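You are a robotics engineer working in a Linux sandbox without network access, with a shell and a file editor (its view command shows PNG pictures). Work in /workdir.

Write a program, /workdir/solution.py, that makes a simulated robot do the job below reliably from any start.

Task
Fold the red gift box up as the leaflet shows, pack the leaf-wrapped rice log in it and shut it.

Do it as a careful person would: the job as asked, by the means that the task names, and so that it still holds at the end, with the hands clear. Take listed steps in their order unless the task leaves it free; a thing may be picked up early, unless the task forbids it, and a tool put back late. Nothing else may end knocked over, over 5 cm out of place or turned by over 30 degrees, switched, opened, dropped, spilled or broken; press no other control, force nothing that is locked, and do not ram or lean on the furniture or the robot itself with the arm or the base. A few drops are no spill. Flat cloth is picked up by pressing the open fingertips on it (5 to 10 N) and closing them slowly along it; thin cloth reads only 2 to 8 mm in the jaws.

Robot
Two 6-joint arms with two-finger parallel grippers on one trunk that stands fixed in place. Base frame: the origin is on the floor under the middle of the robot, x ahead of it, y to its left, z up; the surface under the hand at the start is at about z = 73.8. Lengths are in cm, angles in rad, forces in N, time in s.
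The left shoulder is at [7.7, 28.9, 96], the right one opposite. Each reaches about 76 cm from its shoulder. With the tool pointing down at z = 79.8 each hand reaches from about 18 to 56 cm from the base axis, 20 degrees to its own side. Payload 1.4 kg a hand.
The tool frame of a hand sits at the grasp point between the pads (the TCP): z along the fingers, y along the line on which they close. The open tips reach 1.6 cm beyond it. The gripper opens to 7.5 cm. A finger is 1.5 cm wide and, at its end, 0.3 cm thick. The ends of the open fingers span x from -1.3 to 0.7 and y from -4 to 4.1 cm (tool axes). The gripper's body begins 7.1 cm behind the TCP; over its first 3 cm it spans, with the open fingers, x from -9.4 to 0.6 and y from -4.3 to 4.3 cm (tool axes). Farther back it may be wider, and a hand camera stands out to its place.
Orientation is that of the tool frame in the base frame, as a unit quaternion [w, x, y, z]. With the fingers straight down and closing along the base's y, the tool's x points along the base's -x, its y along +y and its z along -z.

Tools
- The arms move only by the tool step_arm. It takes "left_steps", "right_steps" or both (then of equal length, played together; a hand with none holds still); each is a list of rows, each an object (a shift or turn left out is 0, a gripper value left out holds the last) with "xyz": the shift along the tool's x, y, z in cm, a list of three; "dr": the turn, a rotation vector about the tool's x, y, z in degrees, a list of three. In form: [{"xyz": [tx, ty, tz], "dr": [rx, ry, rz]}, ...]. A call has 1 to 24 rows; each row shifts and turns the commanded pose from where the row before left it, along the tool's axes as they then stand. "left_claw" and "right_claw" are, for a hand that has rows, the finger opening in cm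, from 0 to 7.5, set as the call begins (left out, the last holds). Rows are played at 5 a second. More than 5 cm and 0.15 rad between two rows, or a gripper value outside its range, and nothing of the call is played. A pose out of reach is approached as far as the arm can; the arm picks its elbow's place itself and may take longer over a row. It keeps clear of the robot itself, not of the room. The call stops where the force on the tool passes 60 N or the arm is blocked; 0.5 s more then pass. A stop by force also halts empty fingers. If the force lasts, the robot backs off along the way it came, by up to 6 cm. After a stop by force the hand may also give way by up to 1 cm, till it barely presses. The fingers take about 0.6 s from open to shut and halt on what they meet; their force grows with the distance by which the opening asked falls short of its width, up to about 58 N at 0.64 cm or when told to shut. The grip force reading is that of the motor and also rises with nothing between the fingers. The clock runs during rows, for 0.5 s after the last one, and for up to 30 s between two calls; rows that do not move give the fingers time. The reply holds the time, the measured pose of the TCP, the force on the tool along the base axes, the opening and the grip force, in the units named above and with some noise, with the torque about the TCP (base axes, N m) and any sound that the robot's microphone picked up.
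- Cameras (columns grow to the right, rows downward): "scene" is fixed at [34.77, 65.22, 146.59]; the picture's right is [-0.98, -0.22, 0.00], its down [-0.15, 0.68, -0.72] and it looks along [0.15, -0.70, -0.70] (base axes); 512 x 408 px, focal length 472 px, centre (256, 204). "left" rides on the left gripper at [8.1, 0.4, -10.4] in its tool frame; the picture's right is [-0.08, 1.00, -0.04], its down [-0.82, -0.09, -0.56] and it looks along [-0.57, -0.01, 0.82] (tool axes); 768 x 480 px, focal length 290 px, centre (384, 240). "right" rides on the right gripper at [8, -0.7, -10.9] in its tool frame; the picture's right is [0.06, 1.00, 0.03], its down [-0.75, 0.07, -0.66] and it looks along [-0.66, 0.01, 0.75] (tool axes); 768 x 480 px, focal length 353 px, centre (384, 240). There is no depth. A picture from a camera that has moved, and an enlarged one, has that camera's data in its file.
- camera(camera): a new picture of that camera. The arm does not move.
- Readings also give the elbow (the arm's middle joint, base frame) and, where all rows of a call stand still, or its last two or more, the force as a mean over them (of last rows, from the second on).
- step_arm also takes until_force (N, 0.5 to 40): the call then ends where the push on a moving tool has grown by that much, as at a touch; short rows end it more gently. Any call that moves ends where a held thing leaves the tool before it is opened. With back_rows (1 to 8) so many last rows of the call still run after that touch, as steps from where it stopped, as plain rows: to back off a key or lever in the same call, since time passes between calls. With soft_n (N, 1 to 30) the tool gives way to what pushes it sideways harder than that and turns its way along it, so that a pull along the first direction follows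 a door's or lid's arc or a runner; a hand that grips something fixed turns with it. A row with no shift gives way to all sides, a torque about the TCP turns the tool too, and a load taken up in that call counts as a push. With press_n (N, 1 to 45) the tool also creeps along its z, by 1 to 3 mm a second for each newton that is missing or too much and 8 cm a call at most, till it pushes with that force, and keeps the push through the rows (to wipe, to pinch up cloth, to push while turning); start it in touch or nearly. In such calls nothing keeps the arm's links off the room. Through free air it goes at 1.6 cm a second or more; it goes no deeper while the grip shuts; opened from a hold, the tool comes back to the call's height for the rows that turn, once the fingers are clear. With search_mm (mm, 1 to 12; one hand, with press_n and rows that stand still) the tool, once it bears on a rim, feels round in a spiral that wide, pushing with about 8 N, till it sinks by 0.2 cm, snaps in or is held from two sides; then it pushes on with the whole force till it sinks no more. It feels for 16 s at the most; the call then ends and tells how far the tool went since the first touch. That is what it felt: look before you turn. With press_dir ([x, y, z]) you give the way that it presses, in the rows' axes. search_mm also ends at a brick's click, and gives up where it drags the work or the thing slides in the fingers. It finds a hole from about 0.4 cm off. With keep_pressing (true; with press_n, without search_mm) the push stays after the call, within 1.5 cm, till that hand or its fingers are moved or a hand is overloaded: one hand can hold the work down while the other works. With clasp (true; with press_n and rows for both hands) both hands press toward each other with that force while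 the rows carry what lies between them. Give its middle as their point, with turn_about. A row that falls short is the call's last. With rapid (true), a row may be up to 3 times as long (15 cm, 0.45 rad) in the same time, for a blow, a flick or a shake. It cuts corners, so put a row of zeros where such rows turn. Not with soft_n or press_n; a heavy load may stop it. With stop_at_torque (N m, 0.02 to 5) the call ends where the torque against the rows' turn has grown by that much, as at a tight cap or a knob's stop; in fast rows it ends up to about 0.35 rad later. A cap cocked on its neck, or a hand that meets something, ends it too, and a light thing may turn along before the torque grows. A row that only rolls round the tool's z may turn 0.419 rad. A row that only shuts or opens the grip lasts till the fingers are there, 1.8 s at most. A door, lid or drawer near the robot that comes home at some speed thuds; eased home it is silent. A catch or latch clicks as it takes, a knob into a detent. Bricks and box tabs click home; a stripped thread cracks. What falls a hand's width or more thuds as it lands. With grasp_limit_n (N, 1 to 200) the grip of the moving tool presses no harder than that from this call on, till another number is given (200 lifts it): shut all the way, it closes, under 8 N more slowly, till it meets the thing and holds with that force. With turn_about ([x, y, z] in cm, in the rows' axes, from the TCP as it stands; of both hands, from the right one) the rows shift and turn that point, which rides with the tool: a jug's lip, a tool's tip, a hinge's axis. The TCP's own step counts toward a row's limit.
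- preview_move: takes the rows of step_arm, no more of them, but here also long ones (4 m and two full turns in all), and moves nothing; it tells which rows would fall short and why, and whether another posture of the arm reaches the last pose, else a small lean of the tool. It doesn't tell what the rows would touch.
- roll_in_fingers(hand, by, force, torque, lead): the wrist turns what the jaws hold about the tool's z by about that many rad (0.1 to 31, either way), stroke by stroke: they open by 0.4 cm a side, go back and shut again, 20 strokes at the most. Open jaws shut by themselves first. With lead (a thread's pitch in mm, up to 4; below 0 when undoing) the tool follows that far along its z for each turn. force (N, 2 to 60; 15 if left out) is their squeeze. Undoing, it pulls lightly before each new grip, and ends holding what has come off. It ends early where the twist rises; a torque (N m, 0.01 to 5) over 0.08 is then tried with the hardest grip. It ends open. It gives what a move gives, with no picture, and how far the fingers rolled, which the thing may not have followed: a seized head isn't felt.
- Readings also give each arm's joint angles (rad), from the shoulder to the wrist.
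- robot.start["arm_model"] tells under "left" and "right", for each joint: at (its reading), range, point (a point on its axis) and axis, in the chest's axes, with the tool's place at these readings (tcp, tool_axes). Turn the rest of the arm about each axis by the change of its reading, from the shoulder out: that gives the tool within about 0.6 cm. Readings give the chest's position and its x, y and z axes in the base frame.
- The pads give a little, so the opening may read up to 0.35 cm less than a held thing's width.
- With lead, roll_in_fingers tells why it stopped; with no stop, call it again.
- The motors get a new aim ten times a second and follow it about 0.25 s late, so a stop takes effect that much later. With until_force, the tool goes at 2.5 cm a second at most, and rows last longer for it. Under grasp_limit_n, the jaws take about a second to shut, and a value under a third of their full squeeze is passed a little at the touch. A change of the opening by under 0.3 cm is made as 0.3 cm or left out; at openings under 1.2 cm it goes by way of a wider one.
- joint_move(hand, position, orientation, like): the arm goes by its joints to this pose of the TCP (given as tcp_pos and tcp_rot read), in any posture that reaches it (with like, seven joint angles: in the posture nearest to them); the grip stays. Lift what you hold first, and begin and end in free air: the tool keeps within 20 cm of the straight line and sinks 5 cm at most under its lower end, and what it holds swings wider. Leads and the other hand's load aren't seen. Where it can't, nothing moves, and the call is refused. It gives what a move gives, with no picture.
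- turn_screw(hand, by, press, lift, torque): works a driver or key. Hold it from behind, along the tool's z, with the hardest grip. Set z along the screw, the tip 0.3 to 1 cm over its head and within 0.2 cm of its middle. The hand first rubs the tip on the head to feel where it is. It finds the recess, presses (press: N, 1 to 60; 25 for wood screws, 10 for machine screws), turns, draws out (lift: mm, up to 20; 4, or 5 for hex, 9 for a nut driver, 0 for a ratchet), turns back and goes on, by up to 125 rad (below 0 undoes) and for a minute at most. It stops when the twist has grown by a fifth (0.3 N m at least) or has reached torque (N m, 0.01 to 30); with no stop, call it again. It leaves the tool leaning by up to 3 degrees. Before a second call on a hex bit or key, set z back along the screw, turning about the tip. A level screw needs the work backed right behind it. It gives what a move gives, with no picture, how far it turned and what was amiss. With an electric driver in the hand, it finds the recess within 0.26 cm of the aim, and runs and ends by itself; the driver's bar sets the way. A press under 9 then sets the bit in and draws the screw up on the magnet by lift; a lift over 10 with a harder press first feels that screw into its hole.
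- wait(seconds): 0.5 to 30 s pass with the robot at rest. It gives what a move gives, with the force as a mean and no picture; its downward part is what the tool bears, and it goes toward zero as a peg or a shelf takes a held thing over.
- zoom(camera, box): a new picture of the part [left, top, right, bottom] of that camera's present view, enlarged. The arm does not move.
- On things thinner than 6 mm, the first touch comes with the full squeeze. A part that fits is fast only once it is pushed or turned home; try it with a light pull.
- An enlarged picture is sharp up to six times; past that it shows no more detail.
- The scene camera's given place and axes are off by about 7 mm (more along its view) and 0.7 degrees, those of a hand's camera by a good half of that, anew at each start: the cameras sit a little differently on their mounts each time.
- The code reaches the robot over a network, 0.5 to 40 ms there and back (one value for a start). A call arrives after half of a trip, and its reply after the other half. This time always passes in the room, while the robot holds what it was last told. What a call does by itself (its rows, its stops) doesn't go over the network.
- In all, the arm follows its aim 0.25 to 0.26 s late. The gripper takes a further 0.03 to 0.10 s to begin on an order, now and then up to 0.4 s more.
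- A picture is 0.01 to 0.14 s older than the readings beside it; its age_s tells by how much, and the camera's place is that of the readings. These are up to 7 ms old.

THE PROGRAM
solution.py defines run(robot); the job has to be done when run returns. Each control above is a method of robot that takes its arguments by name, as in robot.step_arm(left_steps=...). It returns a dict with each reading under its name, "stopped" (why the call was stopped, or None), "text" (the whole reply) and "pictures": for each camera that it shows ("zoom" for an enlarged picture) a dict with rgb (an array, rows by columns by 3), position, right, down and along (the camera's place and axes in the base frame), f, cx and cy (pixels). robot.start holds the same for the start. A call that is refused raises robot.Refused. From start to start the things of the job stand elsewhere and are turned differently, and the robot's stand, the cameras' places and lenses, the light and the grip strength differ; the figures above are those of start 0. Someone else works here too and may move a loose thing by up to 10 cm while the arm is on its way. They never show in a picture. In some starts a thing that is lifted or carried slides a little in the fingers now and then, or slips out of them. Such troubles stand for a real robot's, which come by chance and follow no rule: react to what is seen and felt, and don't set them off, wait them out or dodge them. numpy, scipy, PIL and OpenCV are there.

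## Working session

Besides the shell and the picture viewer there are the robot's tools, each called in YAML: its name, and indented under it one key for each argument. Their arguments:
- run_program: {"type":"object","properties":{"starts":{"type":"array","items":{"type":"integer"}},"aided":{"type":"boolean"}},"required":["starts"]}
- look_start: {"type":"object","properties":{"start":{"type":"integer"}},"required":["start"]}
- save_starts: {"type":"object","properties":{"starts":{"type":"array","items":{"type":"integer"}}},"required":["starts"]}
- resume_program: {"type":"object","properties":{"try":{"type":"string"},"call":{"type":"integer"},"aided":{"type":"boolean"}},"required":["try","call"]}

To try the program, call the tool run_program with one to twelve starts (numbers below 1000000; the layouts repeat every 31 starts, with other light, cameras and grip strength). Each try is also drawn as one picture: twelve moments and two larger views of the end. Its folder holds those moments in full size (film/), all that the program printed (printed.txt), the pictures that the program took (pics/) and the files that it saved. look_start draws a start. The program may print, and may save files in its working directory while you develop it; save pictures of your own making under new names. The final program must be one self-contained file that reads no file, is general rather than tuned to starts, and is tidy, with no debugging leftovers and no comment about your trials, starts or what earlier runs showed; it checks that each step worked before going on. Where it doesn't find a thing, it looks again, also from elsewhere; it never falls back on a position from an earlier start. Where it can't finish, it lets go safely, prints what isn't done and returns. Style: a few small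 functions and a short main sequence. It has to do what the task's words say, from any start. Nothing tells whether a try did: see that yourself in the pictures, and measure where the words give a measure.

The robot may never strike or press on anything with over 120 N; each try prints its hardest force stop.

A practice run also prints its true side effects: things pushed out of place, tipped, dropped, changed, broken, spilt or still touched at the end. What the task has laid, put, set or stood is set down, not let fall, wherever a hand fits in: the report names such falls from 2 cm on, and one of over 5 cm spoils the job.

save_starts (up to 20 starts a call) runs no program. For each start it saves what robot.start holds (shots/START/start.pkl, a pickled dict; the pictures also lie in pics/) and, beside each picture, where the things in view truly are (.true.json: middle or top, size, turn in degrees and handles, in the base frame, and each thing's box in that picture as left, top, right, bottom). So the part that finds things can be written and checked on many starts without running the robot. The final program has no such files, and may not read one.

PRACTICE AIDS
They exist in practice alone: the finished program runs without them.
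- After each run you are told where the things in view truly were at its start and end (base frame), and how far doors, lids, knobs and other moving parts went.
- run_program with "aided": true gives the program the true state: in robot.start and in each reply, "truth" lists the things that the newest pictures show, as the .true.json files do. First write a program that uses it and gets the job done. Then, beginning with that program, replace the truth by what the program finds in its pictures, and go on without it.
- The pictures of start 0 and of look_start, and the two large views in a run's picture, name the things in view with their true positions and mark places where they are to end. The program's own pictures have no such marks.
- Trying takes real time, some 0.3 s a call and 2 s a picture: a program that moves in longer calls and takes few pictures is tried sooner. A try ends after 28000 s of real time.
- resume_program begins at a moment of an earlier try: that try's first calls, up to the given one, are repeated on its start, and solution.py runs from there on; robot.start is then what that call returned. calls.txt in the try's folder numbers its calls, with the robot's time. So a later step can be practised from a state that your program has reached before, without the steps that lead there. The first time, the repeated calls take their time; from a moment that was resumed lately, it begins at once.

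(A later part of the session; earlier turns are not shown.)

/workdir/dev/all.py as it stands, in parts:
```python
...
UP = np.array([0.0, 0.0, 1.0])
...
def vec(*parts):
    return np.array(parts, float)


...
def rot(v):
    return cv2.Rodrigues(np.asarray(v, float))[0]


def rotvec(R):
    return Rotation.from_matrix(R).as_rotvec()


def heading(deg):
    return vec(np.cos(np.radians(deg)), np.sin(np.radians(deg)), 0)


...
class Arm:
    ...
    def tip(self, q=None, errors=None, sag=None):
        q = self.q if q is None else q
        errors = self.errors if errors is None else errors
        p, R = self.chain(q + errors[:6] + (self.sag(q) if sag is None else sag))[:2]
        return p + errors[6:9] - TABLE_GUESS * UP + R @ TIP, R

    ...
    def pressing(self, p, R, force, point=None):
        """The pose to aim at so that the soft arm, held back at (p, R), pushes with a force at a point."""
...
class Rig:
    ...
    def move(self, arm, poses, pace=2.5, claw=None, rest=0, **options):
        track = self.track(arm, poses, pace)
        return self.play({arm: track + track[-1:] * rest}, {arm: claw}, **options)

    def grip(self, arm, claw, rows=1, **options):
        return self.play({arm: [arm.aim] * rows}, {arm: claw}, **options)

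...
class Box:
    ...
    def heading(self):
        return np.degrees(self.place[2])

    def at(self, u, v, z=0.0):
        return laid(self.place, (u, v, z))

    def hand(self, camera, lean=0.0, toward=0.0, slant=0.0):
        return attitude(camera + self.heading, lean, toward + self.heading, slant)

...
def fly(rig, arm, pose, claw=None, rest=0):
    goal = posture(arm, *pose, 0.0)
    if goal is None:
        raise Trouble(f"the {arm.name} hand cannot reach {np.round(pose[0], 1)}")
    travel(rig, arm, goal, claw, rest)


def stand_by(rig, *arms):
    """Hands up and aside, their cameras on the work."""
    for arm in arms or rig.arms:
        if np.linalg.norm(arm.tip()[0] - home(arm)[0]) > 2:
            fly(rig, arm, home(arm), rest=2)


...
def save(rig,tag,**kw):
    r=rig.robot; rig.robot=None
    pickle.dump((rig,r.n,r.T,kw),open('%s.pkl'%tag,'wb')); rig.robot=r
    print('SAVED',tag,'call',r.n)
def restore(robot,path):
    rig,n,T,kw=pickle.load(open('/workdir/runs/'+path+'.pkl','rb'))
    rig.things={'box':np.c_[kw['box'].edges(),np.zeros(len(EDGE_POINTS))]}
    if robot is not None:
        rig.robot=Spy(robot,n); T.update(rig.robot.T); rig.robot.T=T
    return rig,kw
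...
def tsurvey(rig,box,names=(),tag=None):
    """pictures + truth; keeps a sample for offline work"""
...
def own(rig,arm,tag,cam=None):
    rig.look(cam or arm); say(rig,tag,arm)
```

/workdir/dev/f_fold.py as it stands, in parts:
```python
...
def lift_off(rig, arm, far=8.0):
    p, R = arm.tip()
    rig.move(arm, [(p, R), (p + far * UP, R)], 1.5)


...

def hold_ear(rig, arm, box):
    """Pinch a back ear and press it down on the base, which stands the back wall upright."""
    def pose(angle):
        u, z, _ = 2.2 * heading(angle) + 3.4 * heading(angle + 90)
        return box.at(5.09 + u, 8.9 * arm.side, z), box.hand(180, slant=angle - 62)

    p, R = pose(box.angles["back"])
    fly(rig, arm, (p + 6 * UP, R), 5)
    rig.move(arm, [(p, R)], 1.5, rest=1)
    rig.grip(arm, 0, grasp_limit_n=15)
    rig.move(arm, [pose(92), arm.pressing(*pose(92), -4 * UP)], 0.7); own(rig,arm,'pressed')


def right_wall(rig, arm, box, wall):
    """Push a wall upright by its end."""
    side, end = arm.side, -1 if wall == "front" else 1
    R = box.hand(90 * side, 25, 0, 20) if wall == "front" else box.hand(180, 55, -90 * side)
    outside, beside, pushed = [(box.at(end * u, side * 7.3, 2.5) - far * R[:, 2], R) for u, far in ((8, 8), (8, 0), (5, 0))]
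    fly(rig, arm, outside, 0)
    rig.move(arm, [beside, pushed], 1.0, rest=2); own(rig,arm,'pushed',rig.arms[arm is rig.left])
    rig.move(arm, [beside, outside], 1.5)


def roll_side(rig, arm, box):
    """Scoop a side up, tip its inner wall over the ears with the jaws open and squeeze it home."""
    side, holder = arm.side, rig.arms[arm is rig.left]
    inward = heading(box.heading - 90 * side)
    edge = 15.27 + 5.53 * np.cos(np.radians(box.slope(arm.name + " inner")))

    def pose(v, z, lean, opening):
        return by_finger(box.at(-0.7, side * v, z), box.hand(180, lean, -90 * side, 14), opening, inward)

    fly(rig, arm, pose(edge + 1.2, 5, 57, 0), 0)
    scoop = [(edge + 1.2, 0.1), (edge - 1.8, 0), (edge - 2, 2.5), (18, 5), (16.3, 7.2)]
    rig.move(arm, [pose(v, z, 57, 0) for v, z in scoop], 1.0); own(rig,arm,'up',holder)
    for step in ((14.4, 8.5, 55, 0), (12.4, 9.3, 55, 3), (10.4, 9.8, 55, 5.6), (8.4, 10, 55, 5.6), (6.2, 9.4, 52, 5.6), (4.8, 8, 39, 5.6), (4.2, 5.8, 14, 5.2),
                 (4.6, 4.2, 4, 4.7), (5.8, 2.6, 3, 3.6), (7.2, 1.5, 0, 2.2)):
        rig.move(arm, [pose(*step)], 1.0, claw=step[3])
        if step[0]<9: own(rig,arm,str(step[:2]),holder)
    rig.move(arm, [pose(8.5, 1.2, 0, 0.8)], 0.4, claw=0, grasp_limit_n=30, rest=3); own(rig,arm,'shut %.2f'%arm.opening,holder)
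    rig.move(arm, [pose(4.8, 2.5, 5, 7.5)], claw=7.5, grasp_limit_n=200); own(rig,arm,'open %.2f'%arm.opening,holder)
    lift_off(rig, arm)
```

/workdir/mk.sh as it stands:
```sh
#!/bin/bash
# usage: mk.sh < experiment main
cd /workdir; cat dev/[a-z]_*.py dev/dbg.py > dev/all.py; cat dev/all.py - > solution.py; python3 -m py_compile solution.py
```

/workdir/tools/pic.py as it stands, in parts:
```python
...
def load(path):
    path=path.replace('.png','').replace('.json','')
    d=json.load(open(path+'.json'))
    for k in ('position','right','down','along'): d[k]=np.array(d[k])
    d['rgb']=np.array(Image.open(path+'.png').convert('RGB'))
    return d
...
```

```bash
cd /workdir && sed -i 's/for u, far in ((8, 8), (8, 0), (5, 0))/for u, far in ((8, 8), (8, 0), (4.4, 0))/' dev/f_fold.py && cat > /tmp/main.py <<'E'
@guarded
def run(robot):
    rig,kw=restore(robot,'047_start0/h'); box=kw['box']; L,Rt=rig.arms
    right_wall(rig,L,box,'front')
    roll_side(rig,L,box)
    stand_by(rig,L); rig.grip(Rt,4,grasp_limit_n=200); lift_off(rig,Rt)
    box=tsurvey(rig,box,['left outer','left top','left inner'],'s')
    save(rig,'s',box=box,centre=kw['centre'])
E
./mk.sh < /tmp/main.py
```

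```text
(no output)
```

resume_program:
  try: "047_start0"
  call: 351
  aided: true

```text
start 0: the program ran to its end; ended at 628 s after 36 calls; force stops 0; side effects: none; picture: runs/048_start0/film.png
truly, at the start (base frame, cm): red gift box middle [42.1, 5.6, 73.9], turned -86.0 degrees; leaf-wrapped rice log middle [56.2, -11.8, 76.0], turned -72.0 degrees; red gift box inside top [42.5, 5.6, 74.0], turned -86.0 degrees; red gift box left front ear middle [33.7, 16.1, 73.9], turned to -0.0 degrees (shut 90.0, open 0.0); red gift box front wall middle [34.2, 5.1, 73.9], turned to -0.0 degrees (shut 90.0, open 0.0); red gift box right inner wall middle [43.2, -12.4, 73.9], turned to -0.0 degrees (shut 90.0, open 0.0); red gift box right wall top middle [43.1, -9.4, 73.9], turned to -0.0 degrees (shut 90.0, open 0.0); red gift box left outer wall middle [41.4, 17.5, 73.9], turned to -0.0 degrees (shut 90.0, open 0.0); red gift box right front ear middle [35.1, -5.9, 73.9], turned to -0.0 degrees (shut 90.0, open 0.0); red gift box left wall top middle [41.2, 20.6, 73.9], turned to -0.0 degrees (shut 90.0, open 0.0); red gift box right outer wall middle [42.9, -6.3, 73.9], turned to -0.0 degrees (shut 90.0, open 0.0); red gift box left inner wall middle [41.0, 23.6, 73.9], turned to -0.0 degrees (shut 90.0, open 0.0); red gift box left back ear middle [49.2, 17.1, 73.9], turned to -0.0 degrees (shut 90.0, open 0.0); red gift box back wall middle [50.1, 6.1, 73.9], turned to -0.0 degrees (shut 90.0, open 0.0); red gift box right back ear middle [50.6, -5.0, 73.9], turned to -0.0 degrees (shut 90.0, open 0.0); filter chamber middle [44.2, -40.7, 76.5], turned -90.0 degrees
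truly, at the end (base frame, cm): red gift box middle [42.6, 4.9, 73.9], turned -90.0 degrees; leaf-wrapped rice log middle [61.8, -18.7, 76.0], turned -51.0 degrees; red gift box inside top [43.0, 4.9, 74.0], turned -90.0 degrees; red gift box left inner wall middle [42.6, 15.3, 80.3], turned to 66.1 degrees (shut 90.0, open 0.0); red gift box left wall top middle [42.6, 17.6, 78.5], turned to 29.3 degrees (shut 90.0, open 0.0); red gift box left front ear middle [39.3, 13.8, 76.8], turned to 87.5 degrees (shut 90.0, open 0.0); red gift box left outer wall middle [42.6, 15.7, 76.1], turned to 50.7 degrees (shut 90.0, open 0.0); glass with sweet milk middle [31.6, -50.5, 78.0], turned -86.0 degrees; filter chamber middle [44.2, -40.7, 76.5], turned -90.0 degrees; red gift box right inner wall middle [42.8, -13.1, 74.6], turned to 15.0 degrees (shut 90.0, open 0.0); red gift box left back ear middle [46.0, 13.7, 76.9], turned to 89.9 degrees (shut 90.0, open 0.0); red gift box left lid wing middle [51.9, 15.3, 83.4], turned to 0.1 degrees (shut 90.0, open 0.0); red gift box front wall middle [37.1, 4.8, 76.6], turned to 81.6 degrees (shut 90.0, open 0.0); red gift box right wall top middle [42.7, -10.2, 73.9], turned to -0.2 degrees (shut 90.0, open 0.0); red gift box right front ear middle [39.4, -4.2, 76.8], turned to 84.7 degrees (shut 90.0, open 0.0); red gift box right outer wall middle [42.7, -7.1, 73.9], turned to 0.0 degrees (shut 90.0, open 0.0)
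truly, parts that move: red gift box left front ear turns from 90 (shut) to 0 (open) degrees: -0 at the start, -0 to 93.2 on the way, 87.5 at the end; red gift box front wall turns from 90 (shut) to 0 (open) degrees: -0 at the start, -0 to 81.7 on the way, 81.6 at the end; red gift box right inner wall turns from 90 (shut) to 0 (open) degrees: -0 at the start, -0 to 15 on the way, 15 at the end; red gift box right wall top turns from 90 (shut) to 0 (open) degrees: -0 at the start, -0.2 to -0 on the way, -0.2 at the end; red gift box left outer wall turns from 90 (shut) to 0 (open) degrees: -0 at the start, -0 to 90.8 on the way, 50.7 at the end; red gift box right front ear turns from 90 (shut) to 0 (open) degrees: -0 at the start, -0 to 85.9 on the way, 84.7 at the end; red gift box left wall top turns from 90 (shut) to 0 (open) degrees: -0 at the start, -0.6 to 56.7 on the way, 29.3 at the end; red gift box right outer wall turns from 90 (shut) to 0 (open) degrees: -0 at the start, -0 to 0.4 on the way, 0 at the end
#354 pushed tip [36.84 10.94  2.14] aim [37.39 10.8   2.49] F [-3. -1.  1.] box [42.4, 4.7, 73.9] 2 t0 F=82 B=92 lid=-28? tuck=13? eFL=92 eFR=85 eBL=92 eBR=91 iL=10 iR=15
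#358 up tip [40.7  20.36  6.77] aim [40.61 19.97  7.2 ] F [ 4.  3. -6.] box [42.3, 4.7, 73.9] 2 t0 F=82 B=92 lid=-28? tuck=13? eFL=92 eFR=85 eBL=92 eBR=90 oL=31 tL=8 iL=22 iR=15
#363 (8.4, 10) tip [41.12 14.02  7.55] aim [40.94 13.69  7.7 ] F [1. 1. 3.] box [42.3, 4.7, 73.9] 2 t0 F=82? B=92 lid=-28? tuck=13? eFL=92 eFR=85 eBL=92 eBR=90 oL=82 tL=8 iL=22 iR=15
#365 (6.2, 9.4) tip [41.15 11.94  6.92] aim [41.05 11.61  7.19] F [0. 3. 1.] box [42.3, 4.7, 73.9] 2 t0 F=82? B=92 lid=-28? tuck=13? eFL=92 eFR=85 eBL=92 eBR=90 oL=90 tL=13 iL=28 iR=15
#367 (4.8, 8) tip [41.12 11.06  5.85] aim [41.1  10.67  6.23] F [-6.  3.  1.] box [42.3, 4.7, 73.9] 2 t0 F=82? B=92 lid=-28? tuck=13? eFL=92 eFR=85 eBL=92 eBR=90 oL=90 tL=38 iL=33 iR=15
#369 (4.2, 5.8) tip [41.11 10.96  5.34] aim [41.11 10.42  5.17] F [-6.  6.  3.] box [42.3, 4.7, 73.9] 2 t0 F=82 B=92? lid=-28? tuck=13? eFL=92 eFR=85 eBL=94 eBR=90 oL=91 tL=57 iL=38 iR=15
#371 (4.6, 4.2) tip [41.15 11.14  4.55] aim [41.1  10.64  4.03] F [-2.  3.  4.] box [42.3, 4.7, 73.9] 2 t0 F=82 B=92 lid=-28? tuck=13? eFL=93 eFR=85 eBL=106 eBR=90 oL=91 tL=56 iL=59 iR=15
#373 (5.8, 2.6) tip [41.3  11.12  3.2 ] aim [41.07 11.29  2.5 ] F [-1. -0.  3.] box [42.3, 4.7, 73.9] 2 t0 F=82 B=92 lid=-28? tuck=13? eFL=93 eFR=85 eBL=106 eBR=90 oL=91 tL=56 iL=79 iR=15
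#375 (7.2, 1.5) tip [41.17 12.04  1.82] aim [41.03 11.99  1.5 ] F [ 2. -1.  1.] box [42.3, 4.7, 73.9] 2 t0 F=82 B=92 lid=-28? tuck=13? eFL=89 eFR=85 eBL=90 eBR=90 oL=89 tL=54 iL=110 iR=15
#377 shut 0.55 tip [41.27 12.58  1.54] aim [41.   12.59  1.2 ] F [-0. -0.  2.] box [42.4, 4.7, 73.9] 2 t0 F=82 B=92 lid=-28? tuck=13? eFL=90 eFR=85 eBL=90 eBR=90 oL=90 tL=55 iL=124 iR=15
#379 open 7.48 tip [41.06 12.1   1.88] aim [41.02 12.23  2.17] F [ 1. -0. -2.] box [42.4, 4.7, 73.9] 1 t0 F=82 B=92 lid=-28? tuck=13? eFL=89 eFR=85 eBL=90 eBR=90 oL=87 tL=39 iL=94 iR=15
   !! call 382 None ["right hand out of reach, approached as far as the arm can: row 1 (row 1: the arm can't take that pose from this posture; short by 0.0 cm and 0.07 rad)"]
#387 [42.77  3.98] 0.9 box [42.6, 4.9, 73.9] 0 t0 F=82 B=80? lid=-29? tuck=13? eFL=88 eFR=85 eBL=90 eBR=75? oL=51 tL=29 iL=66 iR=15
SAVED s call 387
```

```bash
cd /workdir && python3 - <<'E'
s=open('/workdir/dev/f_fold.py').read()
a=s.index('def hold_ear'); b=s.index('def roll_side')
s=s[:a]+'''def hold_ear(rig, arm, box, wall):
    """Pinch an ear and tip it down onto the base, which stands its wall upright."""
    end, upright = (-1, 0) if wall == "front" else (1, 24)

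    def pose(angle):
        u, z, _ = 2.6 * heading(angle) + 2.8 * heading(angle + 90)
        return box.at(end * (5.09 + u), 8.9 * arm.side, z), box.hand(180, slant=upright + end * (angle - 90))

    p, R = pose(box.angles[wall])
    fly(rig, arm, (p + 6 * UP, R), 5)
    rig.move(arm, [(p, R)], 1.5, rest=1)
    rig.grip(arm, 0, grasp_limit_n=15)
    rig.move(arm, [pose(93), arm.pressing(*pose(93), -4 * UP)], 0.7); own(rig,arm,'pressed')


'''+s[b:]
open('/workdir/dev/f_fold.py','w').write(s)
E
cat > /tmp/main.py <<'E'
@guarded
def run(robot):
    rig,kw=restore(robot,'045_start0/e'); box=kw['box']; L,Rt=rig.arms
    hold_ear(rig,Rt,box,'front'); rig.grip(Rt,4,grasp_limit_n=200); lift_off(rig,Rt,6)
    hold_ear(rig,Rt,box,'back')
    own(rig,L,'see'); b=rig.robot.T['red gift box']; box.place=vec(*b['centre'][:2],np.radians(b['yaw']+90))+rig.off
    save(rig,'h',box=box,centre=kw['centre'])
    roll_side(rig,L,box)
    stand_by(rig,L); rig.grip(Rt,4,grasp_limit_n=200); lift_off(rig,Rt)
    box=tsurvey(rig,box,['left outer','left top','left inner'],'s')
    save(rig,'s',box=box,centre=kw['centre'])
E
sed -i 's/if step\[0\]<9: own/if step[1]<6: own/' dev/f_fold.py; ./mk.sh < /tmp/main.py
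```

```text
(no output)
```

resume_program:
  try: "045_start0"
  call: 340
  aided: true

```text
start 0: the program ran to its end; ended at 619 s after 42 calls; force stops 0; side effects: none; picture: runs/049_start0/film.png
truly, at the start (base frame, cm): red gift box middle [42.1, 5.6, 73.9], turned -86.0 degrees; leaf-wrapped rice log middle [56.2, -11.8, 76.0], turned -72.0 degrees; red gift box inside top [42.5, 5.6, 74.0], turned -86.0 degrees; red gift box left front ear middle [33.7, 16.1, 73.9], turned to -0.0 degrees (shut 90.0, open 0.0); red gift box front wall middle [34.2, 5.1, 73.9], turned to -0.0 degrees (shut 90.0, open 0.0); red gift box right inner wall middle [43.2, -12.4, 73.9], turned to -0.0 degrees (shut 90.0, open 0.0); red gift box right wall top middle [43.1, -9.4, 73.9], turned to -0.0 degrees (shut 90.0, open 0.0); red gift box left outer wall middle [41.4, 17.5, 73.9], turned to -0.0 degrees (shut 90.0, open 0.0); red gift box right front ear middle [35.1, -5.9, 73.9], turned to -0.0 degrees (shut 90.0, open 0.0); red gift box left wall top middle [41.2, 20.6, 73.9], turned to -0.0 degrees (shut 90.0, open 0.0); red gift box right outer wall middle [42.9, -6.3, 73.9], turned to -0.0 degrees (shut 90.0, open 0.0); red gift box left inner wall middle [41.0, 23.6, 73.9], turned to -0.0 degrees (shut 90.0, open 0.0); red gift box left back ear middle [49.2, 17.1, 73.9], turned to -0.0 degrees (shut 90.0, open 0.0); red gift box back wall middle [50.1, 6.1, 73.9], turned to -0.0 degrees (shut 90.0, open 0.0); red gift box right back ear middle [50.6, -5.0, 73.9], turned to -0.0 degrees (shut 90.0, open 0.0); filter chamber middle [44.2, -40.7, 76.5], turned -90.0 degrees
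truly, at the end (base frame, cm): red gift box middle [42.4, 4.8, 73.9], turned -91.0 degrees; leaf-wrapped rice log middle [61.8, -18.7, 76.0], turned -51.0 degrees; red gift box inside top [42.8, 4.8, 74.0], turned -91.0 degrees; red gift box left inner wall middle [42.6, 15.3, 80.4], turned to 61.0 degrees (shut 90.0, open 0.0); red gift box left wall top middle [42.6, 17.5, 78.5], turned to 32.8 degrees (shut 90.0, open 0.0); red gift box left front ear middle [39.5, 13.7, 76.7], turned to 89.4 degrees (shut 90.0, open 0.0); red gift box left outer wall middle [42.6, 15.7, 76.1], turned to 50.4 degrees (shut 90.0, open 0.0); red gift box right inner wall middle [42.1, -13.1, 74.7], turned to 15.0 degrees (shut 90.0, open 0.0); glass with sweet milk middle [31.6, -50.5, 78.0], turned -86.0 degrees; filter chamber middle [44.2, -40.7, 76.5], turned -90.0 degrees; red gift box left back ear middle [45.9, 13.6, 76.9], turned to 89.1 degrees (shut 90.0, open 0.0); red gift box left lid wing middle [51.9, 15.0, 83.4], turned to 0.1 degrees (shut 90.0, open 0.0); red gift box front wall middle [37.1, 4.9, 76.7], turned to 86.6 degrees (shut 90.0, open 0.0); red gift box right wall top middle [42.1, -10.2, 73.9], turned to -0.2 degrees (shut 90.0, open 0.0); red gift box right front ear middle [39.2, -4.2, 76.7], turned to 85.7 degrees (shut 90.0, open 0.0); red gift box right outer wall middle [42.2, -7.1, 73.9], turned to 0.7 degrees (shut 90.0, open 0.0)
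truly, parts that move: red gift box left front ear turns from 90 (shut) to 0 (open) degrees: -0 at the start, -0 to 94.8 on the way, 89.4 at the end; red gift box front wall turns from 90 (shut) to 0 (open) degrees: -0 at the start, -0 to 92.2 on the way, 86.6 at the end; red gift box right inner wall turns from 90 (shut) to 0 (open) degrees: -0 at the start, -0 to 15 on the way, 15 at the end; red gift box right wall top turns from 90 (shut) to 0 (open) degrees: -0 at the start, -0.2 to -0 on the way, -0.2 at the end; red gift box left outer wall turns from 90 (shut) to 0 (open) degrees: -0 at the start, -0 to 90.7 on the way, 50.4 at the end; red gift box right front ear turns from 90 (shut) to 0 (open) degrees: -0 at the start, -0 to 90 on the way, 85.7 at the end; red gift box left wall top turns from 90 (shut) to 0 (open) degrees: -0 at the start, -0.6 to 62 on the way, 32.8 at the end; red gift box right outer wall turns from 90 (shut) to 0 (open) degrees: -0 at the start, -0 to 0.7 on the way, 0.7 at the end
#345 pressed tip [40.11 -4.81  2.46] aim [39.78 -5.5   1.4 ] F [1. 1. 3.] box [41.6, 5.0, 73.9] 3 t0 F=92 B=71 lid=-28 tuck=13 eFL=92 eFR=90 eBL=92 eBR=75 iL=10? iR=15
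#352 pressed tip [44.31 -4.83  2.26] aim [42.81 -5.87  0.97] F [3. 2. 4.] box [42.1, 4.9, 74.0] 1 t1 F=87 B=92 lid=-28 tuck=13 eFL=92 eFR=86 eBL=92 eBR=89 iL=10? iR=15
#353 see tip [26.08 26.75 20.97] aim [25.99 27.   21.  ] F [1. 0. 1.] box [42.1, 4.9, 74.0] 1 t1 F=87 B=92 lid=-28 tuck=13 eFL=92 eFR=86 eBL=92 eBR=89 iL=10? iR=15
SAVED h call 353
#356 up tip [41.3  20.37  6.68] aim [41.18 20.22  7.2 ] F [ 6.  2. -2.] box [42.1, 4.8, 74.0] 1 t1 F=87 B=92 lid=-28? tuck=13? eFL=92 eFR=86 eBL=92 eBR=89 oL=30 tL=9 iL=23 iR=15
#364 (4.2, 5.8) tip [41.4  11.15  5.39] aim [41.35 10.65  5.17] F [-8.  6.  2.] box [42.0, 4.7, 73.9] 1 t0 F=87? B=92 lid=-28? tuck=13? eFL=92 eFR=86 eBL=93 eBR=89 oL=90 tL=57 iL=38 iR=15
#366 (4.6, 4.2) tip [41.43 11.38  4.47] aim [41.34 10.87  4.03] F [-4.  4.  3.] box [42.0, 4.7, 73.9] 1 t0 F=87 B=92? lid=-28? tuck=13? eFL=95 eFR=86 eBL=98 eBR=89 oL=91 tL=58 iL=60 iR=15
#368 (5.8, 2.6) tip [41.74 11.2   2.97] aim [41.33 11.53  2.5 ] F [ 1. -0.  5.] box [42.0, 4.7, 73.9] 1 t0 F=87 B=92 lid=-28? tuck=13? eFL=93 eFR=86 eBL=96 eBR=88 oL=91 tL=59 iL=78 iR=15
#370 (7.2, 1.5) tip [41.7  11.94  1.98] aim [41.32 12.23  1.5 ] F [-1.  1.  2.] box [42.0, 4.6, 73.9] 1 t0 F=87 B=92 lid=-28? tuck=13? eFL=91 eFR=86 eBL=92 eBR=89 oL=89 tL=62 iL=101 iR=15
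#372 shut 0.55 tip [41.79 12.57  1.63] aim [41.31 12.83  1.2 ] F [ 3. -4.  3.] box [42.0, 4.6, 73.9] 1 t0 F=87 B=92 lid=-28? tuck=13? eFL=90 eFR=86 eBL=90 eBR=89 oL=90 tL=62 iL=118 iR=15
#374 open 7.48 tip [41.47 12.45  1.89] aim [41.32 12.46  2.17] F [ 1. -2. -1.] box [42.0, 4.6, 73.9] 1 t0 F=87 B=92 lid=-28? tuck=13? eFL=90 eFR=86 eBL=89 eBR=89 oL=86 tL=47 iL=93 iR=15
   !! call 377 None ["right hand out of reach, approached as far as the arm can: row 1 (row 1: the arm can't take that pose from this posture; short by 0.0 cm and 0.052 rad)"]
#382 [42.55  3.96] -0.5 box [42.4, 4.8, 73.9] -1 t0 F=87 B=80? lid=-30? tuck=13? eFL=89 eFR=86 eBL=89 eBR=75? oL=50 tL=33 iL=61 iR=15
SAVED s call 382
```

```bash
cd /workdir && python3 - <<'E'
import cv2,glob,json
im=cv2.imread('runs/043_start0/pics/403_right.png')
a=cv2.resize(im[140:220,90:190],None,fx=5,fy=5,interpolation=cv2.INTER_CUBIC)
f=sorted(glob.glob('runs/049_start0/pics/*right.png')); print(f)
b=cv2.imread(f[-3])
import numpy as np
cv2.imwrite('/tmp/m.png',np.hstack([np.pad(a,((0,80),(0,0),(0,0))),b]))
t=json.load(open(glob.glob('shots/0/pics/*scene.true.json')[0]))
for x in (t if isinstance(t,list) else t.get('things',t)): print(x)
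E
```

```text
['runs/049_start0/pics/400_right.png', 'runs/049_start0/pics/407_right.png', 'runs/049_start0/pics/411_right.png', 'runs/049_start0/pics/420_right.png', 'runs/049_start0/pics/422_right.png', 'runs/049_start0/pics/424_right.png', 'runs/049_start0/pics/426_right.png', 'runs/049_start0/pics/428_right.png', 'runs/049_start0/pics/430_right.png', 'runs/049_start0/pics/437_right.png']
{'name': 'red gift box', 'centre': [42.1, 5.6, 73.9], 'size': [18.1, 10.2, 0.2], 'yaw': -86.0, 'tilt': 0, 'foot_top_z': [73.8, 74.0], 'box': [251, 217, 312, 294]}
{'name': 'leaf-wrapped rice log', 'centre': [56.2, -11.8, 76.0], 'size': [4.6, 12.5, 4.4], 'yaw': -72.0, 'tilt': 0, 'foot_top_z': [73.8, 78.2], 'box': [207, 165, 263, 191]}
{'name': 'red gift box inside', 'top': [42.5, 5.6, 74.0], 'size': [14.2, 7.6], 'yaw': -86.0}
{'name': 'red gift box left front ear', 'centre': [33.7, 16.1, 73.9], 'handles': [[34.0, 17.8, 73.9]], 'moves': 'turns', 'axis': [1.0, 0.06, 0.0], 'pivot': [33.6, 13.9, 73.9], 'now': -0.0, 'shut_open': [90.0, 0.0], 'box': [306, 292, 337, 318]}
{'name': 'red gift box front wall', 'centre': [34.2, 5.1, 73.9], 'moves': 'turns', 'axis': [-0.06, 1.0, 0.0], 'pivot': [37.1, 5.3, 73.9], 'now': -0.0, 'shut_open': [90.0, 0.0], 'box': [306, 222, 340, 297]}
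{'name': 'red gift box right inner wall', 'centre': [43.2, -12.4, 73.9], 'handles': [[43.4, -14.5, 73.9]], 'moves': 'turns', 'axis': [-1.0, -0.06, 0.0], 'pivot': [43.1, -9.7, 73.9], 'now': -0.0, 'shut_open': [90.0, 0.0], 'box': [269, 180, 313, 198]}
{'name': 'red gift box right wall top', 'centre': [43.1, -9.4, 73.9], 'moves': 'turns', 'axis': [-1.0, -0.06, 0.0], 'pivot': [43.0, -9.2, 73.9], 'now': -0.0, 'shut_open': [90.0, 0.0]}
{'name': 'red gift box left outer wall', 'centre': [41.4, 17.5, 73.9], 'moves': 'turns', 'axis': [1.0, 0.06, 0.0], 'pivot': [41.6, 14.6, 73.9], 'now': -0.0, 'shut_open': [90.0, 0.0], 'box': [246, 287, 307, 321]}
{'name': 'red gift box right front ear', 'centre': [35.1, -5.9, 73.9], 'handles': [[35.5, -7.6, 73.9]], 'moves': 'turns', 'axis': [-1.0, -0.06, 0.0], 'pivot': [34.7, -3.7, 73.9], 'now': -0.0, 'shut_open': [90.0, 0.0], 'box': [313, 212, 336, 225]}
{'name': 'red gift box left wall top', 'centre': [41.2, 20.6, 73.9], 'moves': 'turns', 'axis': [1.0, 0.06, 0.0], 'pivot': [41.2, 20.3, 73.9], 'now': -0.0, 'shut_open': [90.0, 0.0], 'box': [247, 313, 303, 323]}
{'name': 'red gift box right outer wall', 'centre': [42.9, -6.3, 73.9], 'moves': 'turns', 'axis': [-1.0, -0.06, 0.0], 'pivot': [42.7, -3.5, 73.9], 'now': -0.0, 'shut_open': [90.0, 0.0], 'box': [264, 198, 313, 221]}
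{'name': 'red gift box left inner wall', 'centre': [41.0, 23.6, 73.9], 'handles': [[40.9, 25.6, 73.9]], 'moves': 'turns', 'axis': [1.0, 0.06, 0.0], 'pivot': [41.2, 20.8, 73.9], 'now': -0.0, 'shut_open': [90.0, 0.0], 'box': [244, 316, 302, 352]}
{'name': 'red gift box left back ear', 'centre': [49.2, 17.1, 73.9], 'handles': [[48.8, 18.7, 73.9]], 'moves': 'turns', 'axis': [1.0, 0.06, 0.0], 'pivot': [49.6, 14.9, 73.9], 'now': -0.0, 'shut_open': [90.0, 0.0], 'box': [220, 282, 250, 307]}
{'name': 'red gift box back wall', 'centre': [50.1, 6.1, 73.9], 'moves': 'turns', 'axis': [0.06, -1.0, 0.0], 'pivot': [47.2, 5.9, 73.9], 'now': -0.0, 'shut_open': [90.0, 0.0], 'box': [221, 214, 264, 286]}
{'name': 'red gift box right back ear', 'centre': [50.6, -5.0, 73.9], 'handles': [[50.3, -6.7, 73.9]], 'moves': 'turns', 'axis': [-1.0, -0.06, 0.0], 'pivot': [50.7, -2.8, 73.9], 'now': -0.0, 'shut_open': [90.0, 0.0], 'box': [238, 200, 265, 217]}
{'name': 'filter chamber', 'centre': [44.2, -40.7, 76.5], 'size': [5.8, 5.8, 5.5], 'yaw': -90.0, 'tilt': 0, 'foot_top_z': [73.8, 79.3]}
```

View /tmp/m.png

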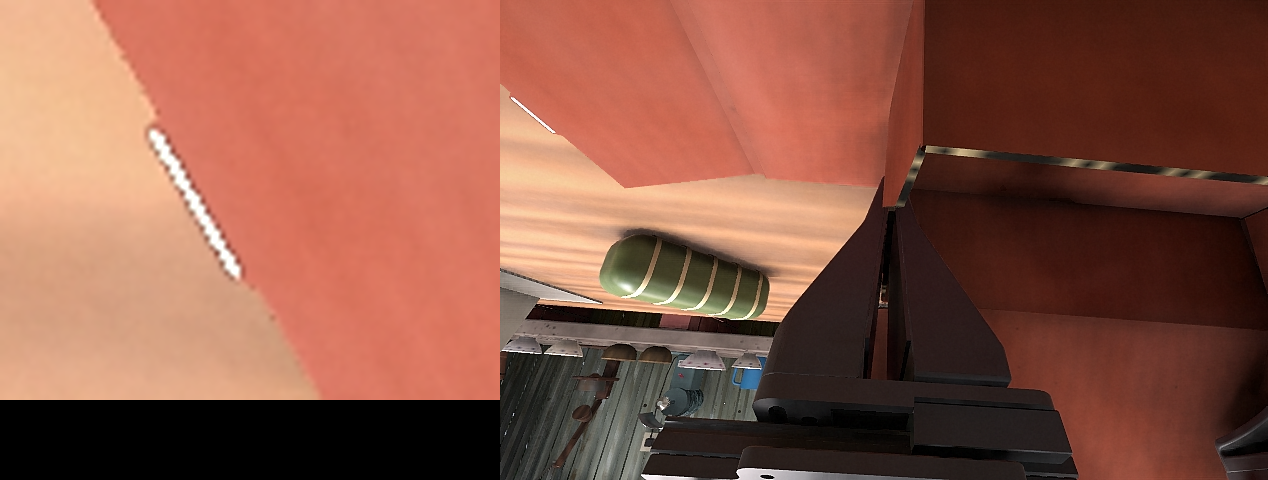

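```bash
cd /workdir && python3 - <<'E'
s=open('/workdir/dev/f_fold.py').read()
s=s.replace('''(4.6, 4.2, 4, 4.7), (5.8, 2.6, 3, 3.6), (7.2, 1.5, 0, 2.2)):''','''(6.6, 5.4, 5, 2.8), (6.8, 4, 3, 2.4), (7.3, 2.8, 2, 1.9), (7.8, 1, 0, 1.4)):''')
s=s.replace("pose(8.5, 1.2, 0, 0.8)","pose(8.5, 0.8, 0, 0.8)")
open('/workdir/dev/f_fold.py','w').write(s)
E
cat > /tmp/main.py <<'E'
@guarded
def run(robot):
    rig,kw=restore(robot,'049_start0/h'); box=kw['box']; L,Rt=rig.arms
    roll_side(rig,L,box)
    stand_by(rig,L); rig.grip(Rt,4,grasp_limit_n=200); lift_off(rig,Rt)
    box=tsurvey(rig,box,['left outer','left top','left inner'],'s')
    save(rig,'s',box=box,centre=kw['centre'])
E
./mk.sh < /tmp/main.py
```

```text
(no output)
```

resume_program:
  try: "049_start0"
  call: 353
  aided: true

```text
start 0: the program ran to its end; ended at 621 s after 31 calls; force stops 0; side effects: none; picture: runs/050_start0/film.png
truly, at the start (base frame, cm): red gift box middle [42.1, 5.6, 73.9], turned -86.0 degrees; leaf-wrapped rice log middle [56.2, -11.8, 76.0], turned -72.0 degrees; red gift box inside top [42.5, 5.6, 74.0], turned -86.0 degrees; red gift box left front ear middle [33.7, 16.1, 73.9], turned to -0.0 degrees (shut 90.0, open 0.0); red gift box front wall middle [34.2, 5.1, 73.9], turned to -0.0 degrees (shut 90.0, open 0.0); red gift box right inner wall middle [43.2, -12.4, 73.9], turned to -0.0 degrees (shut 90.0, open 0.0); red gift box right wall top middle [43.1, -9.4, 73.9], turned to -0.0 degrees (shut 90.0, open 0.0); red gift box left outer wall middle [41.4, 17.5, 73.9], turned to -0.0 degrees (shut 90.0, open 0.0); red gift box right front ear middle [35.1, -5.9, 73.9], turned to -0.0 degrees (shut 90.0, open 0.0); red gift box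 left wall top middle [41.2, 20.6, 73.9], turned to -0.0 degrees (shut 90.0, open 0.0); red gift box right outer wall middle [42.9, -6.3, 73.9], turned to -0.0 degrees (shut 90.0, open 0.0); red gift box left inner wall middle [41.0, 23.6, 73.9], turned to -0.0 degrees (shut 90.0, open 0.0); red gift box left back ear middle [49.2, 17.1, 73.9], turned to -0.0 degrees (shut 90.0, open 0.0); red gift box back wall middle [50.1, 6.1, 73.9], turned to -0.0 degrees (shut 90.0, open 0.0); red gift box right back ear middle [50.6, -5.0, 73.9], turned to -0.0 degrees (shut 90.0, open 0.0); filter chamber middle [44.2, -40.7, 76.5], turned -90.0 degrees
truly, at the end (base frame, cm): red gift box middle [42.3, 4.7, 73.9], turned -90.0 degrees; leaf-wrapped rice log middle [61.8, -18.7, 76.0], turned -51.0 degrees; red gift box inside top [42.7, 4.7, 74.0], turned -90.0 degrees; red gift box left inner wall middle [42.3, 15.1, 80.3], turned to 60.1 degrees (shut 90.0, open 0.0); red gift box left wall top middle [42.3, 17.4, 78.5], turned to 35.9 degrees (shut 90.0, open 0.0); red gift box left front ear middle [39.2, 13.6, 76.7], turned to 89.5 degrees (shut 90.0, open 0.0); red gift box left outer wall middle [42.3, 15.6, 76.1], turned to 50.7 degrees (shut 90.0, open 0.0); red gift box right inner wall middle [42.2, -13.2, 74.7], turned to 15.0 degrees (shut 90.0, open 0.0); glass with sweet milk middle [31.6, -50.5, 78.0], turned -86.0 degrees; filter chamber middle [44.2, -40.7, 76.5], turned -90.0 degrees; red gift box left back ear middle [45.7, 13.6, 76.9], turned to 89.2 degrees (shut 90.0, open 0.0); red gift box left lid wing middle [51.7, 15.1, 83.4], turned to 0.1 degrees (shut 90.0, open 0.0); red gift box front wall middle [37.0, 4.7, 76.7], turned to 86.7 degrees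 (shut 90.0, open 0.0); red gift box right wall top middle [42.2, -10.3, 73.9], turned to -0.2 degrees (shut 90.0, open 0.0); red gift box right front ear middle [39.2, -4.3, 76.7], turned to 85.7 degrees (shut 90.0, open 0.0); red gift box right outer wall middle [42.2, -7.2, 73.9], turned to 0.7 degrees (shut 90.0, open 0.0)
truly, parts that move: red gift box left front ear turns from 90 (shut) to 0 (open) degrees: -0 at the start, -0 to 92 on the way, 89.5 at the end; red gift box front wall turns from 90 (shut) to 0 (open) degrees: -0 at the start, -0 to 92.2 on the way, 86.7 at the end; red gift box right inner wall turns from 90 (shut) to 0 (open) degrees: -0 at the start, -0 to 15 on the way, 15 at the end; red gift box right wall top turns from 90 (shut) to 0 (open) degrees: -0 at the start, -0.2 to -0 on the way, -0.2 at the end; red gift box left outer wall turns from 90 (shut) to 0 (open) degrees: -0 at the start, -0 to 90.5 on the way, 50.7 at the end; red gift box right front ear turns from 90 (shut) to 0 (open) degrees: -0 at the start, -0 to 90 on the way, 85.7 at the end; red gift box left wall top turns from 90 (shut) to 0 (open) degrees: -0 at the start, -0.6 to 66.8 on the way, 35.9 at the end; red gift box right outer wall turns from 90 (shut) to 0 (open) degrees: -0 at the start, -0 to 0.7 on the way, 0.7 at the end
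#356 up tip [41.31 20.39  6.7 ] aim [41.18 20.22  7.2 ] F [ 5.  3. -4.] box [42.1, 4.8, 74.0] 1 t1 F=87 B=92 lid=-28? tuck=13? eFL=92 eFR=86 eBL=92 eBR=89 oL=30 tL=9 iL=23 iR=15
#364 (4.2, 5.8) tip [41.39 11.21  5.45] aim [41.35 10.65  5.17] F [-5.  4.  5.] box [42.0, 4.7, 73.9] 1 t0 F=87? B=92 lid=-28? tuck=13? eFL=92 eFR=86 eBL=92 eBR=89 oL=90 tL=57 iL=37 iR=15
#366 (6.6, 5.4) tip [41.37 11.46  5.29] aim [41.33 11.92  5.28] F [-6.  4.  2.] box [42.0, 4.6, 73.9] 1 t0 F=87? B=92 lid=-28? tuck=13? eFL=92 eFR=86 eBL=93 eBR=89 oL=90 tL=57 iL=54 iR=15
#368 (6.8, 4) tip [41.41 11.71  4.63] aim [41.33 11.93  3.93] F [-3.  1.  4.] box [42.0, 4.6, 73.9] 1 t0 F=87? B=92 lid=-28? tuck=13? eFL=92 eFR=86 eBL=93 eBR=89 oL=90 tL=62 iL=71 iR=15
#370 (7.3, 2.8) tip [41.59 11.84  3.53] aim [41.32 12.18  2.76] F [-3.  1.  2.] box [42.0, 4.6, 73.9] 1 t0 F=87 B=92 lid=-28? tuck=13? eFL=92 eFR=86 eBL=94 eBR=89 oL=90 tL=65 iL=89 iR=15
#372 (7.8, 1) tip [41.67 12.17  1.33] aim [41.32 12.43  1.  ] F [-1.  1.  2.] box [42.0, 4.6, 73.9] 1 t0 F=87 B=92 lid=-28? tuck=13? eFL=90 eFR=86 eBL=90 eBR=89 oL=90 tL=67 iL=105 iR=15
#374 shut 0.57 tip [41.73 12.57  1.25] aim [41.31 12.83  0.8 ] F [ 0. -0.  4.] box [42.0, 4.6, 73.9] 1 t0 F=87 B=92 lid=-28? tuck=13? eFL=90 eFR=86 eBL=90 eBR=89 oL=90 tL=67 iL=113 iR=15
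#376 open 7.50 tip [41.54 12.24  1.92] aim [41.32 12.46  2.17] F [ 2. -1. -0.] box [42.0, 4.6, 73.9] 1 t0 F=87 B=92 lid=-28? tuck=13? eFL=90 eFR=86 eBL=89 eBR=89 oL=86 tL=50 iL=87 iR=15
   !! call 379 None ["right hand out of reach, approached as far as the arm can: row 1 (row 1: the arm can't take that pose from this posture; short by 0.0 cm and 0.052 rad)"]
#384 [42.41  3.88] 0.4 box [42.3, 4.7, 73.9] 0 t0 F=87 B=80? lid=-29? tuck=13? eFL=90 eFR=86 eBL=89 eBR=75? oL=51 tL=36 iL=60 iR=15
SAVED s call 384
```

```bash
cd /workdir && cat > /tmp/main.py <<'E'
@guarded
def run(robot):
    rig,kw=restore(robot,'049_start0/h'); box=kw['box']; L,Rt=rig.arms
    arm=Rt; (p,R),axis,crease=arm.tip(),heading(box.heading+90),box.at(5.09,0,0.1)
    for turn in np.arange(0,12,1.5):
        T=rot(axis*np.radians(turn))
        rig.move(arm,[arm.pressing(crease+T@(p-crease),T@R,-4*UP,box.at(5.09,-8.9))])
        got=np.degrees(rotvec(arm.tip()[1]@R.T)@axis); own(rig,arm,'%.1f got %.1f'%(turn,got))
        if got>3: break
    save(rig,'h',box=box,centre=kw['centre'])
    roll_side(rig,L,box)
    stand_by(rig,L); rig.grip(Rt,4,grasp_limit_n=200); lift_off(rig,Rt)
    box=tsurvey(rig,box,['left outer','left top','left inner'],'s')
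    save(rig,'s',box=box,centre=kw['centre'])
E
./mk.sh < /tmp/main.py
```

```text
(no output)
```

resume_program:
  try: "049_start0"
  call: 353
  aided: true

```text
start 0: the program ran to its end; ended at 622 s after 37 calls; force stops 0; side effects: none; picture: runs/051_start0/film.png
truly, at the start (base frame, cm): red gift box middle [42.1, 5.6, 73.9], turned -86.0 degrees; leaf-wrapped rice log middle [56.2, -11.8, 76.0], turned -72.0 degrees; red gift box inside top [42.5, 5.6, 74.0], turned -86.0 degrees; red gift box left front ear middle [33.7, 16.1, 73.9], turned to -0.0 degrees (shut 90.0, open 0.0); red gift box front wall middle [34.2, 5.1, 73.9], turned to -0.0 degrees (shut 90.0, open 0.0); red gift box right inner wall middle [43.2, -12.4, 73.9], turned to -0.0 degrees (shut 90.0, open 0.0); red gift box right wall top middle [43.1, -9.4, 73.9], turned to -0.0 degrees (shut 90.0, open 0.0); red gift box left outer wall middle [41.4, 17.5, 73.9], turned to -0.0 degrees (shut 90.0, open 0.0); red gift box right front ear middle [35.1, -5.9, 73.9], turned to -0.0 degrees (shut 90.0, open 0.0); red gift box left wall top middle [41.2, 20.6, 73.9], turned to -0.0 degrees (shut 90.0, open 0.0); red gift box right outer wall middle [42.9, -6.3, 73.9], turned to -0.0 degrees (shut 90.0, open 0.0); red gift box left inner wall middle [41.0, 23.6, 73.9], turned to -0.0 degrees (shut 90.0, open 0.0); red gift box left back ear middle [49.2, 17.1, 73.9], turned to -0.0 degrees (shut 90.0, open 0.0); red gift box back wall middle [50.1, 6.1, 73.9], turned to -0.0 degrees (shut 90.0, open 0.0); red gift box right back ear middle [50.6, -5.0, 73.9], turned to -0.0 degrees (shut 90.0, open 0.0); filter chamber middle [44.2, -40.7, 76.5], turned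 -90.0 degrees
truly, at the end (base frame, cm): red gift box middle [41.8, 4.7, 73.9], turned -88.0 degrees; leaf-wrapped rice log middle [61.8, -18.7, 76.0], turned -51.0 degrees; red gift box inside top [42.2, 4.7, 74.0], turned -88.0 degrees; red gift box left inner wall middle [41.4, 15.1, 80.6], turned to 32.1 degrees (shut 90.0, open 0.0); red gift box left wall top middle [41.4, 17.3, 78.5], turned to 56.1 degrees (shut 90.0, open 0.0); red gift box left front ear middle [38.4, 13.4, 76.7], turned to 88.5 degrees (shut 90.0, open 0.0); red gift box left outer wall middle [41.4, 15.6, 76.1], turned to 50.6 degrees (shut 90.0, open 0.0); red gift box left lid wing middle [50.6, 15.3, 83.5], turned to 0.1 degrees (shut 90.0, open 0.0); red gift box right inner wall middle [42.4, -13.3, 74.6], turned to 15.0 degrees (shut 90.0, open 0.0); red gift box left back ear middle [44.9, 13.6, 76.9], turned to 89.1 degrees (shut 90.0, open 0.0); glass with sweet milk middle [31.6, -50.5, 78.0], turned -86.0 degrees; filter chamber middle [44.2, -40.7, 76.5], turned -90.0 degrees; red gift box right wall top middle [42.3, -10.4, 73.9], turned to -0.2 degrees (shut 90.0, open 0.0); red gift box front wall middle [36.5, 4.5, 76.7], turned to 86.7 degrees (shut 90.0, open 0.0); red gift box right front ear middle [39.1, -4.5, 76.7], turned to 85.7 degrees (shut 90.0, open 0.0); red gift box right outer wall middle [42.2, -7.3, 73.9], turned to 0.5 degrees (shut 90.0, open 0.0)
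truly, parts that move: red gift box left front ear turns from 90 (shut) to 0 (open) degrees: -0 at the start, -0 to 91.6 on the way, 88.5 at the end; red gift box front wall turns from 90 (shut) to 0 (open) degrees: -0 at the start, -0 to 86.7 on the way, 86.7 at the end; red gift box right inner wall turns from 90 (shut) to 0 (open) degrees: -0 at the start, -0 to 15 on the way, 15 at the end; red gift box right wall top turns from 90 (shut) to 0 (open) degrees: -0 at the start, -0.2 to -0 on the way, -0.2 at the end; red gift box left outer wall turns from 90 (shut) to 0 (open) degrees: -0 at the start, -0 to 90.5 on the way, 50.6 at the end; red gift box right front ear turns from 90 (shut) to 0 (open) degrees: -0 at the start, -0 to 85.7 on the way, 85.7 at the end; red gift box left wall top turns from 90 (shut) to 0 (open) degrees: -0 at the start, -0.6 to 103.2 on the way, 56.1 at the end; red gift box right outer wall turns from 90 (shut) to 0 (open) degrees: -0 at the start, -0 to 0.5 on the way, 0.5 at the end
#355 0.0 got 0.6 tip [44.09 -4.9   2.15] aim [42.46 -5.93  0.66] F [-1. -1.  4.] box [41.9, 4.8, 73.9] 1 t0 F=87 B=92 lid=-28 tuck=13 eFL=92 eFR=86 eBL=92 eBR=89 iL=10? iR=15
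#357 1.5 got 1.7 tip [44.2  -5.02  2.17] aim [42.56 -5.9   0.78] F [-6. -5.  4.] box [41.9, 4.8, 73.9] 1 t0 F=87 B=91 lid=-28 tuck=13 eFL=92 eFR=86 eBL=92 eBR=89 iL=10? iR=15
#359 3.0 got 3.3 tip [44.18 -5.06  2.28] aim [42.67 -5.86  0.9 ] F [-4. -2.  2.] box [41.8, 4.8, 73.9] 1 t0 F=87 B=90 lid=-28 tuck=13 eFL=92 eFR=86 eBL=92 eBR=88 iL=10? iR=15
SAVED h call 359
#362 up tip [41.28 20.35  6.89] aim [41.18 20.22  7.2 ] F [ 3.  2. -1.] box [41.7, 4.7, 74.0] 2 t2 F=87 B=91 lid=-28? tuck=13? eFL=92 eFR=86 eBL=92 eBR=89 oL=30 tL=8 iL=23 iR=15
#370 (4.2, 5.8) tip [41.49 10.97  5.28] aim [41.35 10.65  5.17] F [ 3.  1. -0.] box [41.6, 4.7, 73.9] 2 t0 F=87? B=90 lid=-28? tuck=13? eFL=92 eFR=86 eBL=92 eBR=90 oL=90 tL=64 iL=32 iR=15
#372 (6.6, 5.4) tip [41.4  11.85  5.26] aim [41.33 11.92  5.28] F [-6.  4.  2.] box [41.6, 4.6, 73.9] 2 t0 F=87? B=90 lid=-28? tuck=13? eFL=92 eFR=86 eBL=92 eBR=90 oL=85 tL=82 iL=32 iR=15
#374 (6.8, 4) tip [41.46 11.74  4.25] aim [41.33 11.93  3.93] F [-1.  1.  3.] box [41.6, 4.6, 73.9] 2 t0 F=87? B=90 lid=-28? tuck=13? eFL=92 eFR=86 eBL=92 eBR=90 oL=90 tL=102 iL=33 iR=15
#376 (7.3, 2.8) tip [41.66 11.96  3.58] aim [41.32 12.18  2.76] F [-0.  1.  5.] box [41.6, 4.6, 73.9] 2 t0 F=87? B=90 lid=-28? tuck=13? eFL=91 eFR=86 eBL=92 eBR=90 oL=90 tL=103 iL=53 iR=15
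#378 (7.8, 1) tip [41.64 12.11  3.38] aim [41.32 12.43  1.  ] F [-7.  4. 15.] box [41.6, 4.6, 73.9] 2 t0 F=87? B=90 lid=-28? tuck=13? eFL=90 eFR=86 eBL=91 eBR=90 oL=90 tL=102 iL=60 iR=15
#380 shut 1.27 tip [41.7  12.24  3.38] aim [41.31 12.83  0.8 ] F [-2.  1. 16.] box [41.6, 4.6, 73.9] 2 t0 F=87? B=90 lid=-28? tuck=13? eFL=90 eFR=86 eBL=91 eBR=90 oL=90 tL=99 iL=64 iR=15
#382 open 7.50 tip [41.53 12.41  2.45] aim [41.32 12.46  2.17] F [-2.  1.  2.] box [41.6, 4.6, 73.9] 2 t0 F=87 B=90 lid=-28? tuck=13? eFL=89 eFR=86 eBL=89 eBR=90 oL=88 tL=87 iL=46 iR=15
   !! call 385 None ["right hand out of reach, approached as far as the arm can: row 1 (row 1: the arm can't take that pose from this posture; short by 0.0 cm and 0.07 rad)"]
#390 [41.91  3.88] 2.5 box [41.8, 4.7, 73.9] 2 t0 F=87 B=80? lid=-28? tuck=13? eFL=88 eFR=86 eBL=89 eBR=75? oL=51 tL=56 iL=32 iR=15
SAVED s call 390
```

```bash
cd /workdir
python3 - <<'E'
s=open('/workdir/dev/f_fold.py').read()
s=s.replace('''(6.6, 5.4, 5, 2.8), (6.8, 4, 3, 2.4), (7.3, 2.8, 2, 1.9), (7.8, 1, 0, 1.4)):''','''(4.6, 4.2, 4, 4.7), (5.5, 2.5, 2, 3.8), (6.4, 1.2, 0, 2.9), (7.4, 1.5, 0, 1.8)):''')
s=s.replace("pose(8.5, 0.8, 0, 0.8)","pose(8.5, 1.6, 0, 0.7)")
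s=s.replace('''    rig.move(arm, [pose(4.8, 2.5, 5, 7.5)]''','''    rig.move(arm, [arm.pressing(*pose(8.5, 1, 0, 0.7), -12 * UP)], 0.4, claw=0, grasp_limit_n=4, rest=3); own(rig,arm,'slide %.2f'%arm.opening,holder)
    rig.move(arm, [pose(4.8, 2.5, 5, 7.5)]''')
open('/workdir/dev/f_fold.py','w').write(s)
E
cat > /tmp/main.py <<'E'
@guarded
def run(robot):
    rig,kw=restore(robot,'051_start0/h'); box=kw['box']; L,Rt=rig.arms
    roll_side(rig,L,box)
    stand_by(rig,L); rig.grip(Rt,4,grasp_limit_n=200); lift_off(rig,Rt)
    box=tsurvey(rig,box,['left outer','left top','left inner'],'s')
    save(rig,'s',box=box,centre=kw['centre'])
E
./mk.sh < /tmp/main.py
```

```text
(no output)
```

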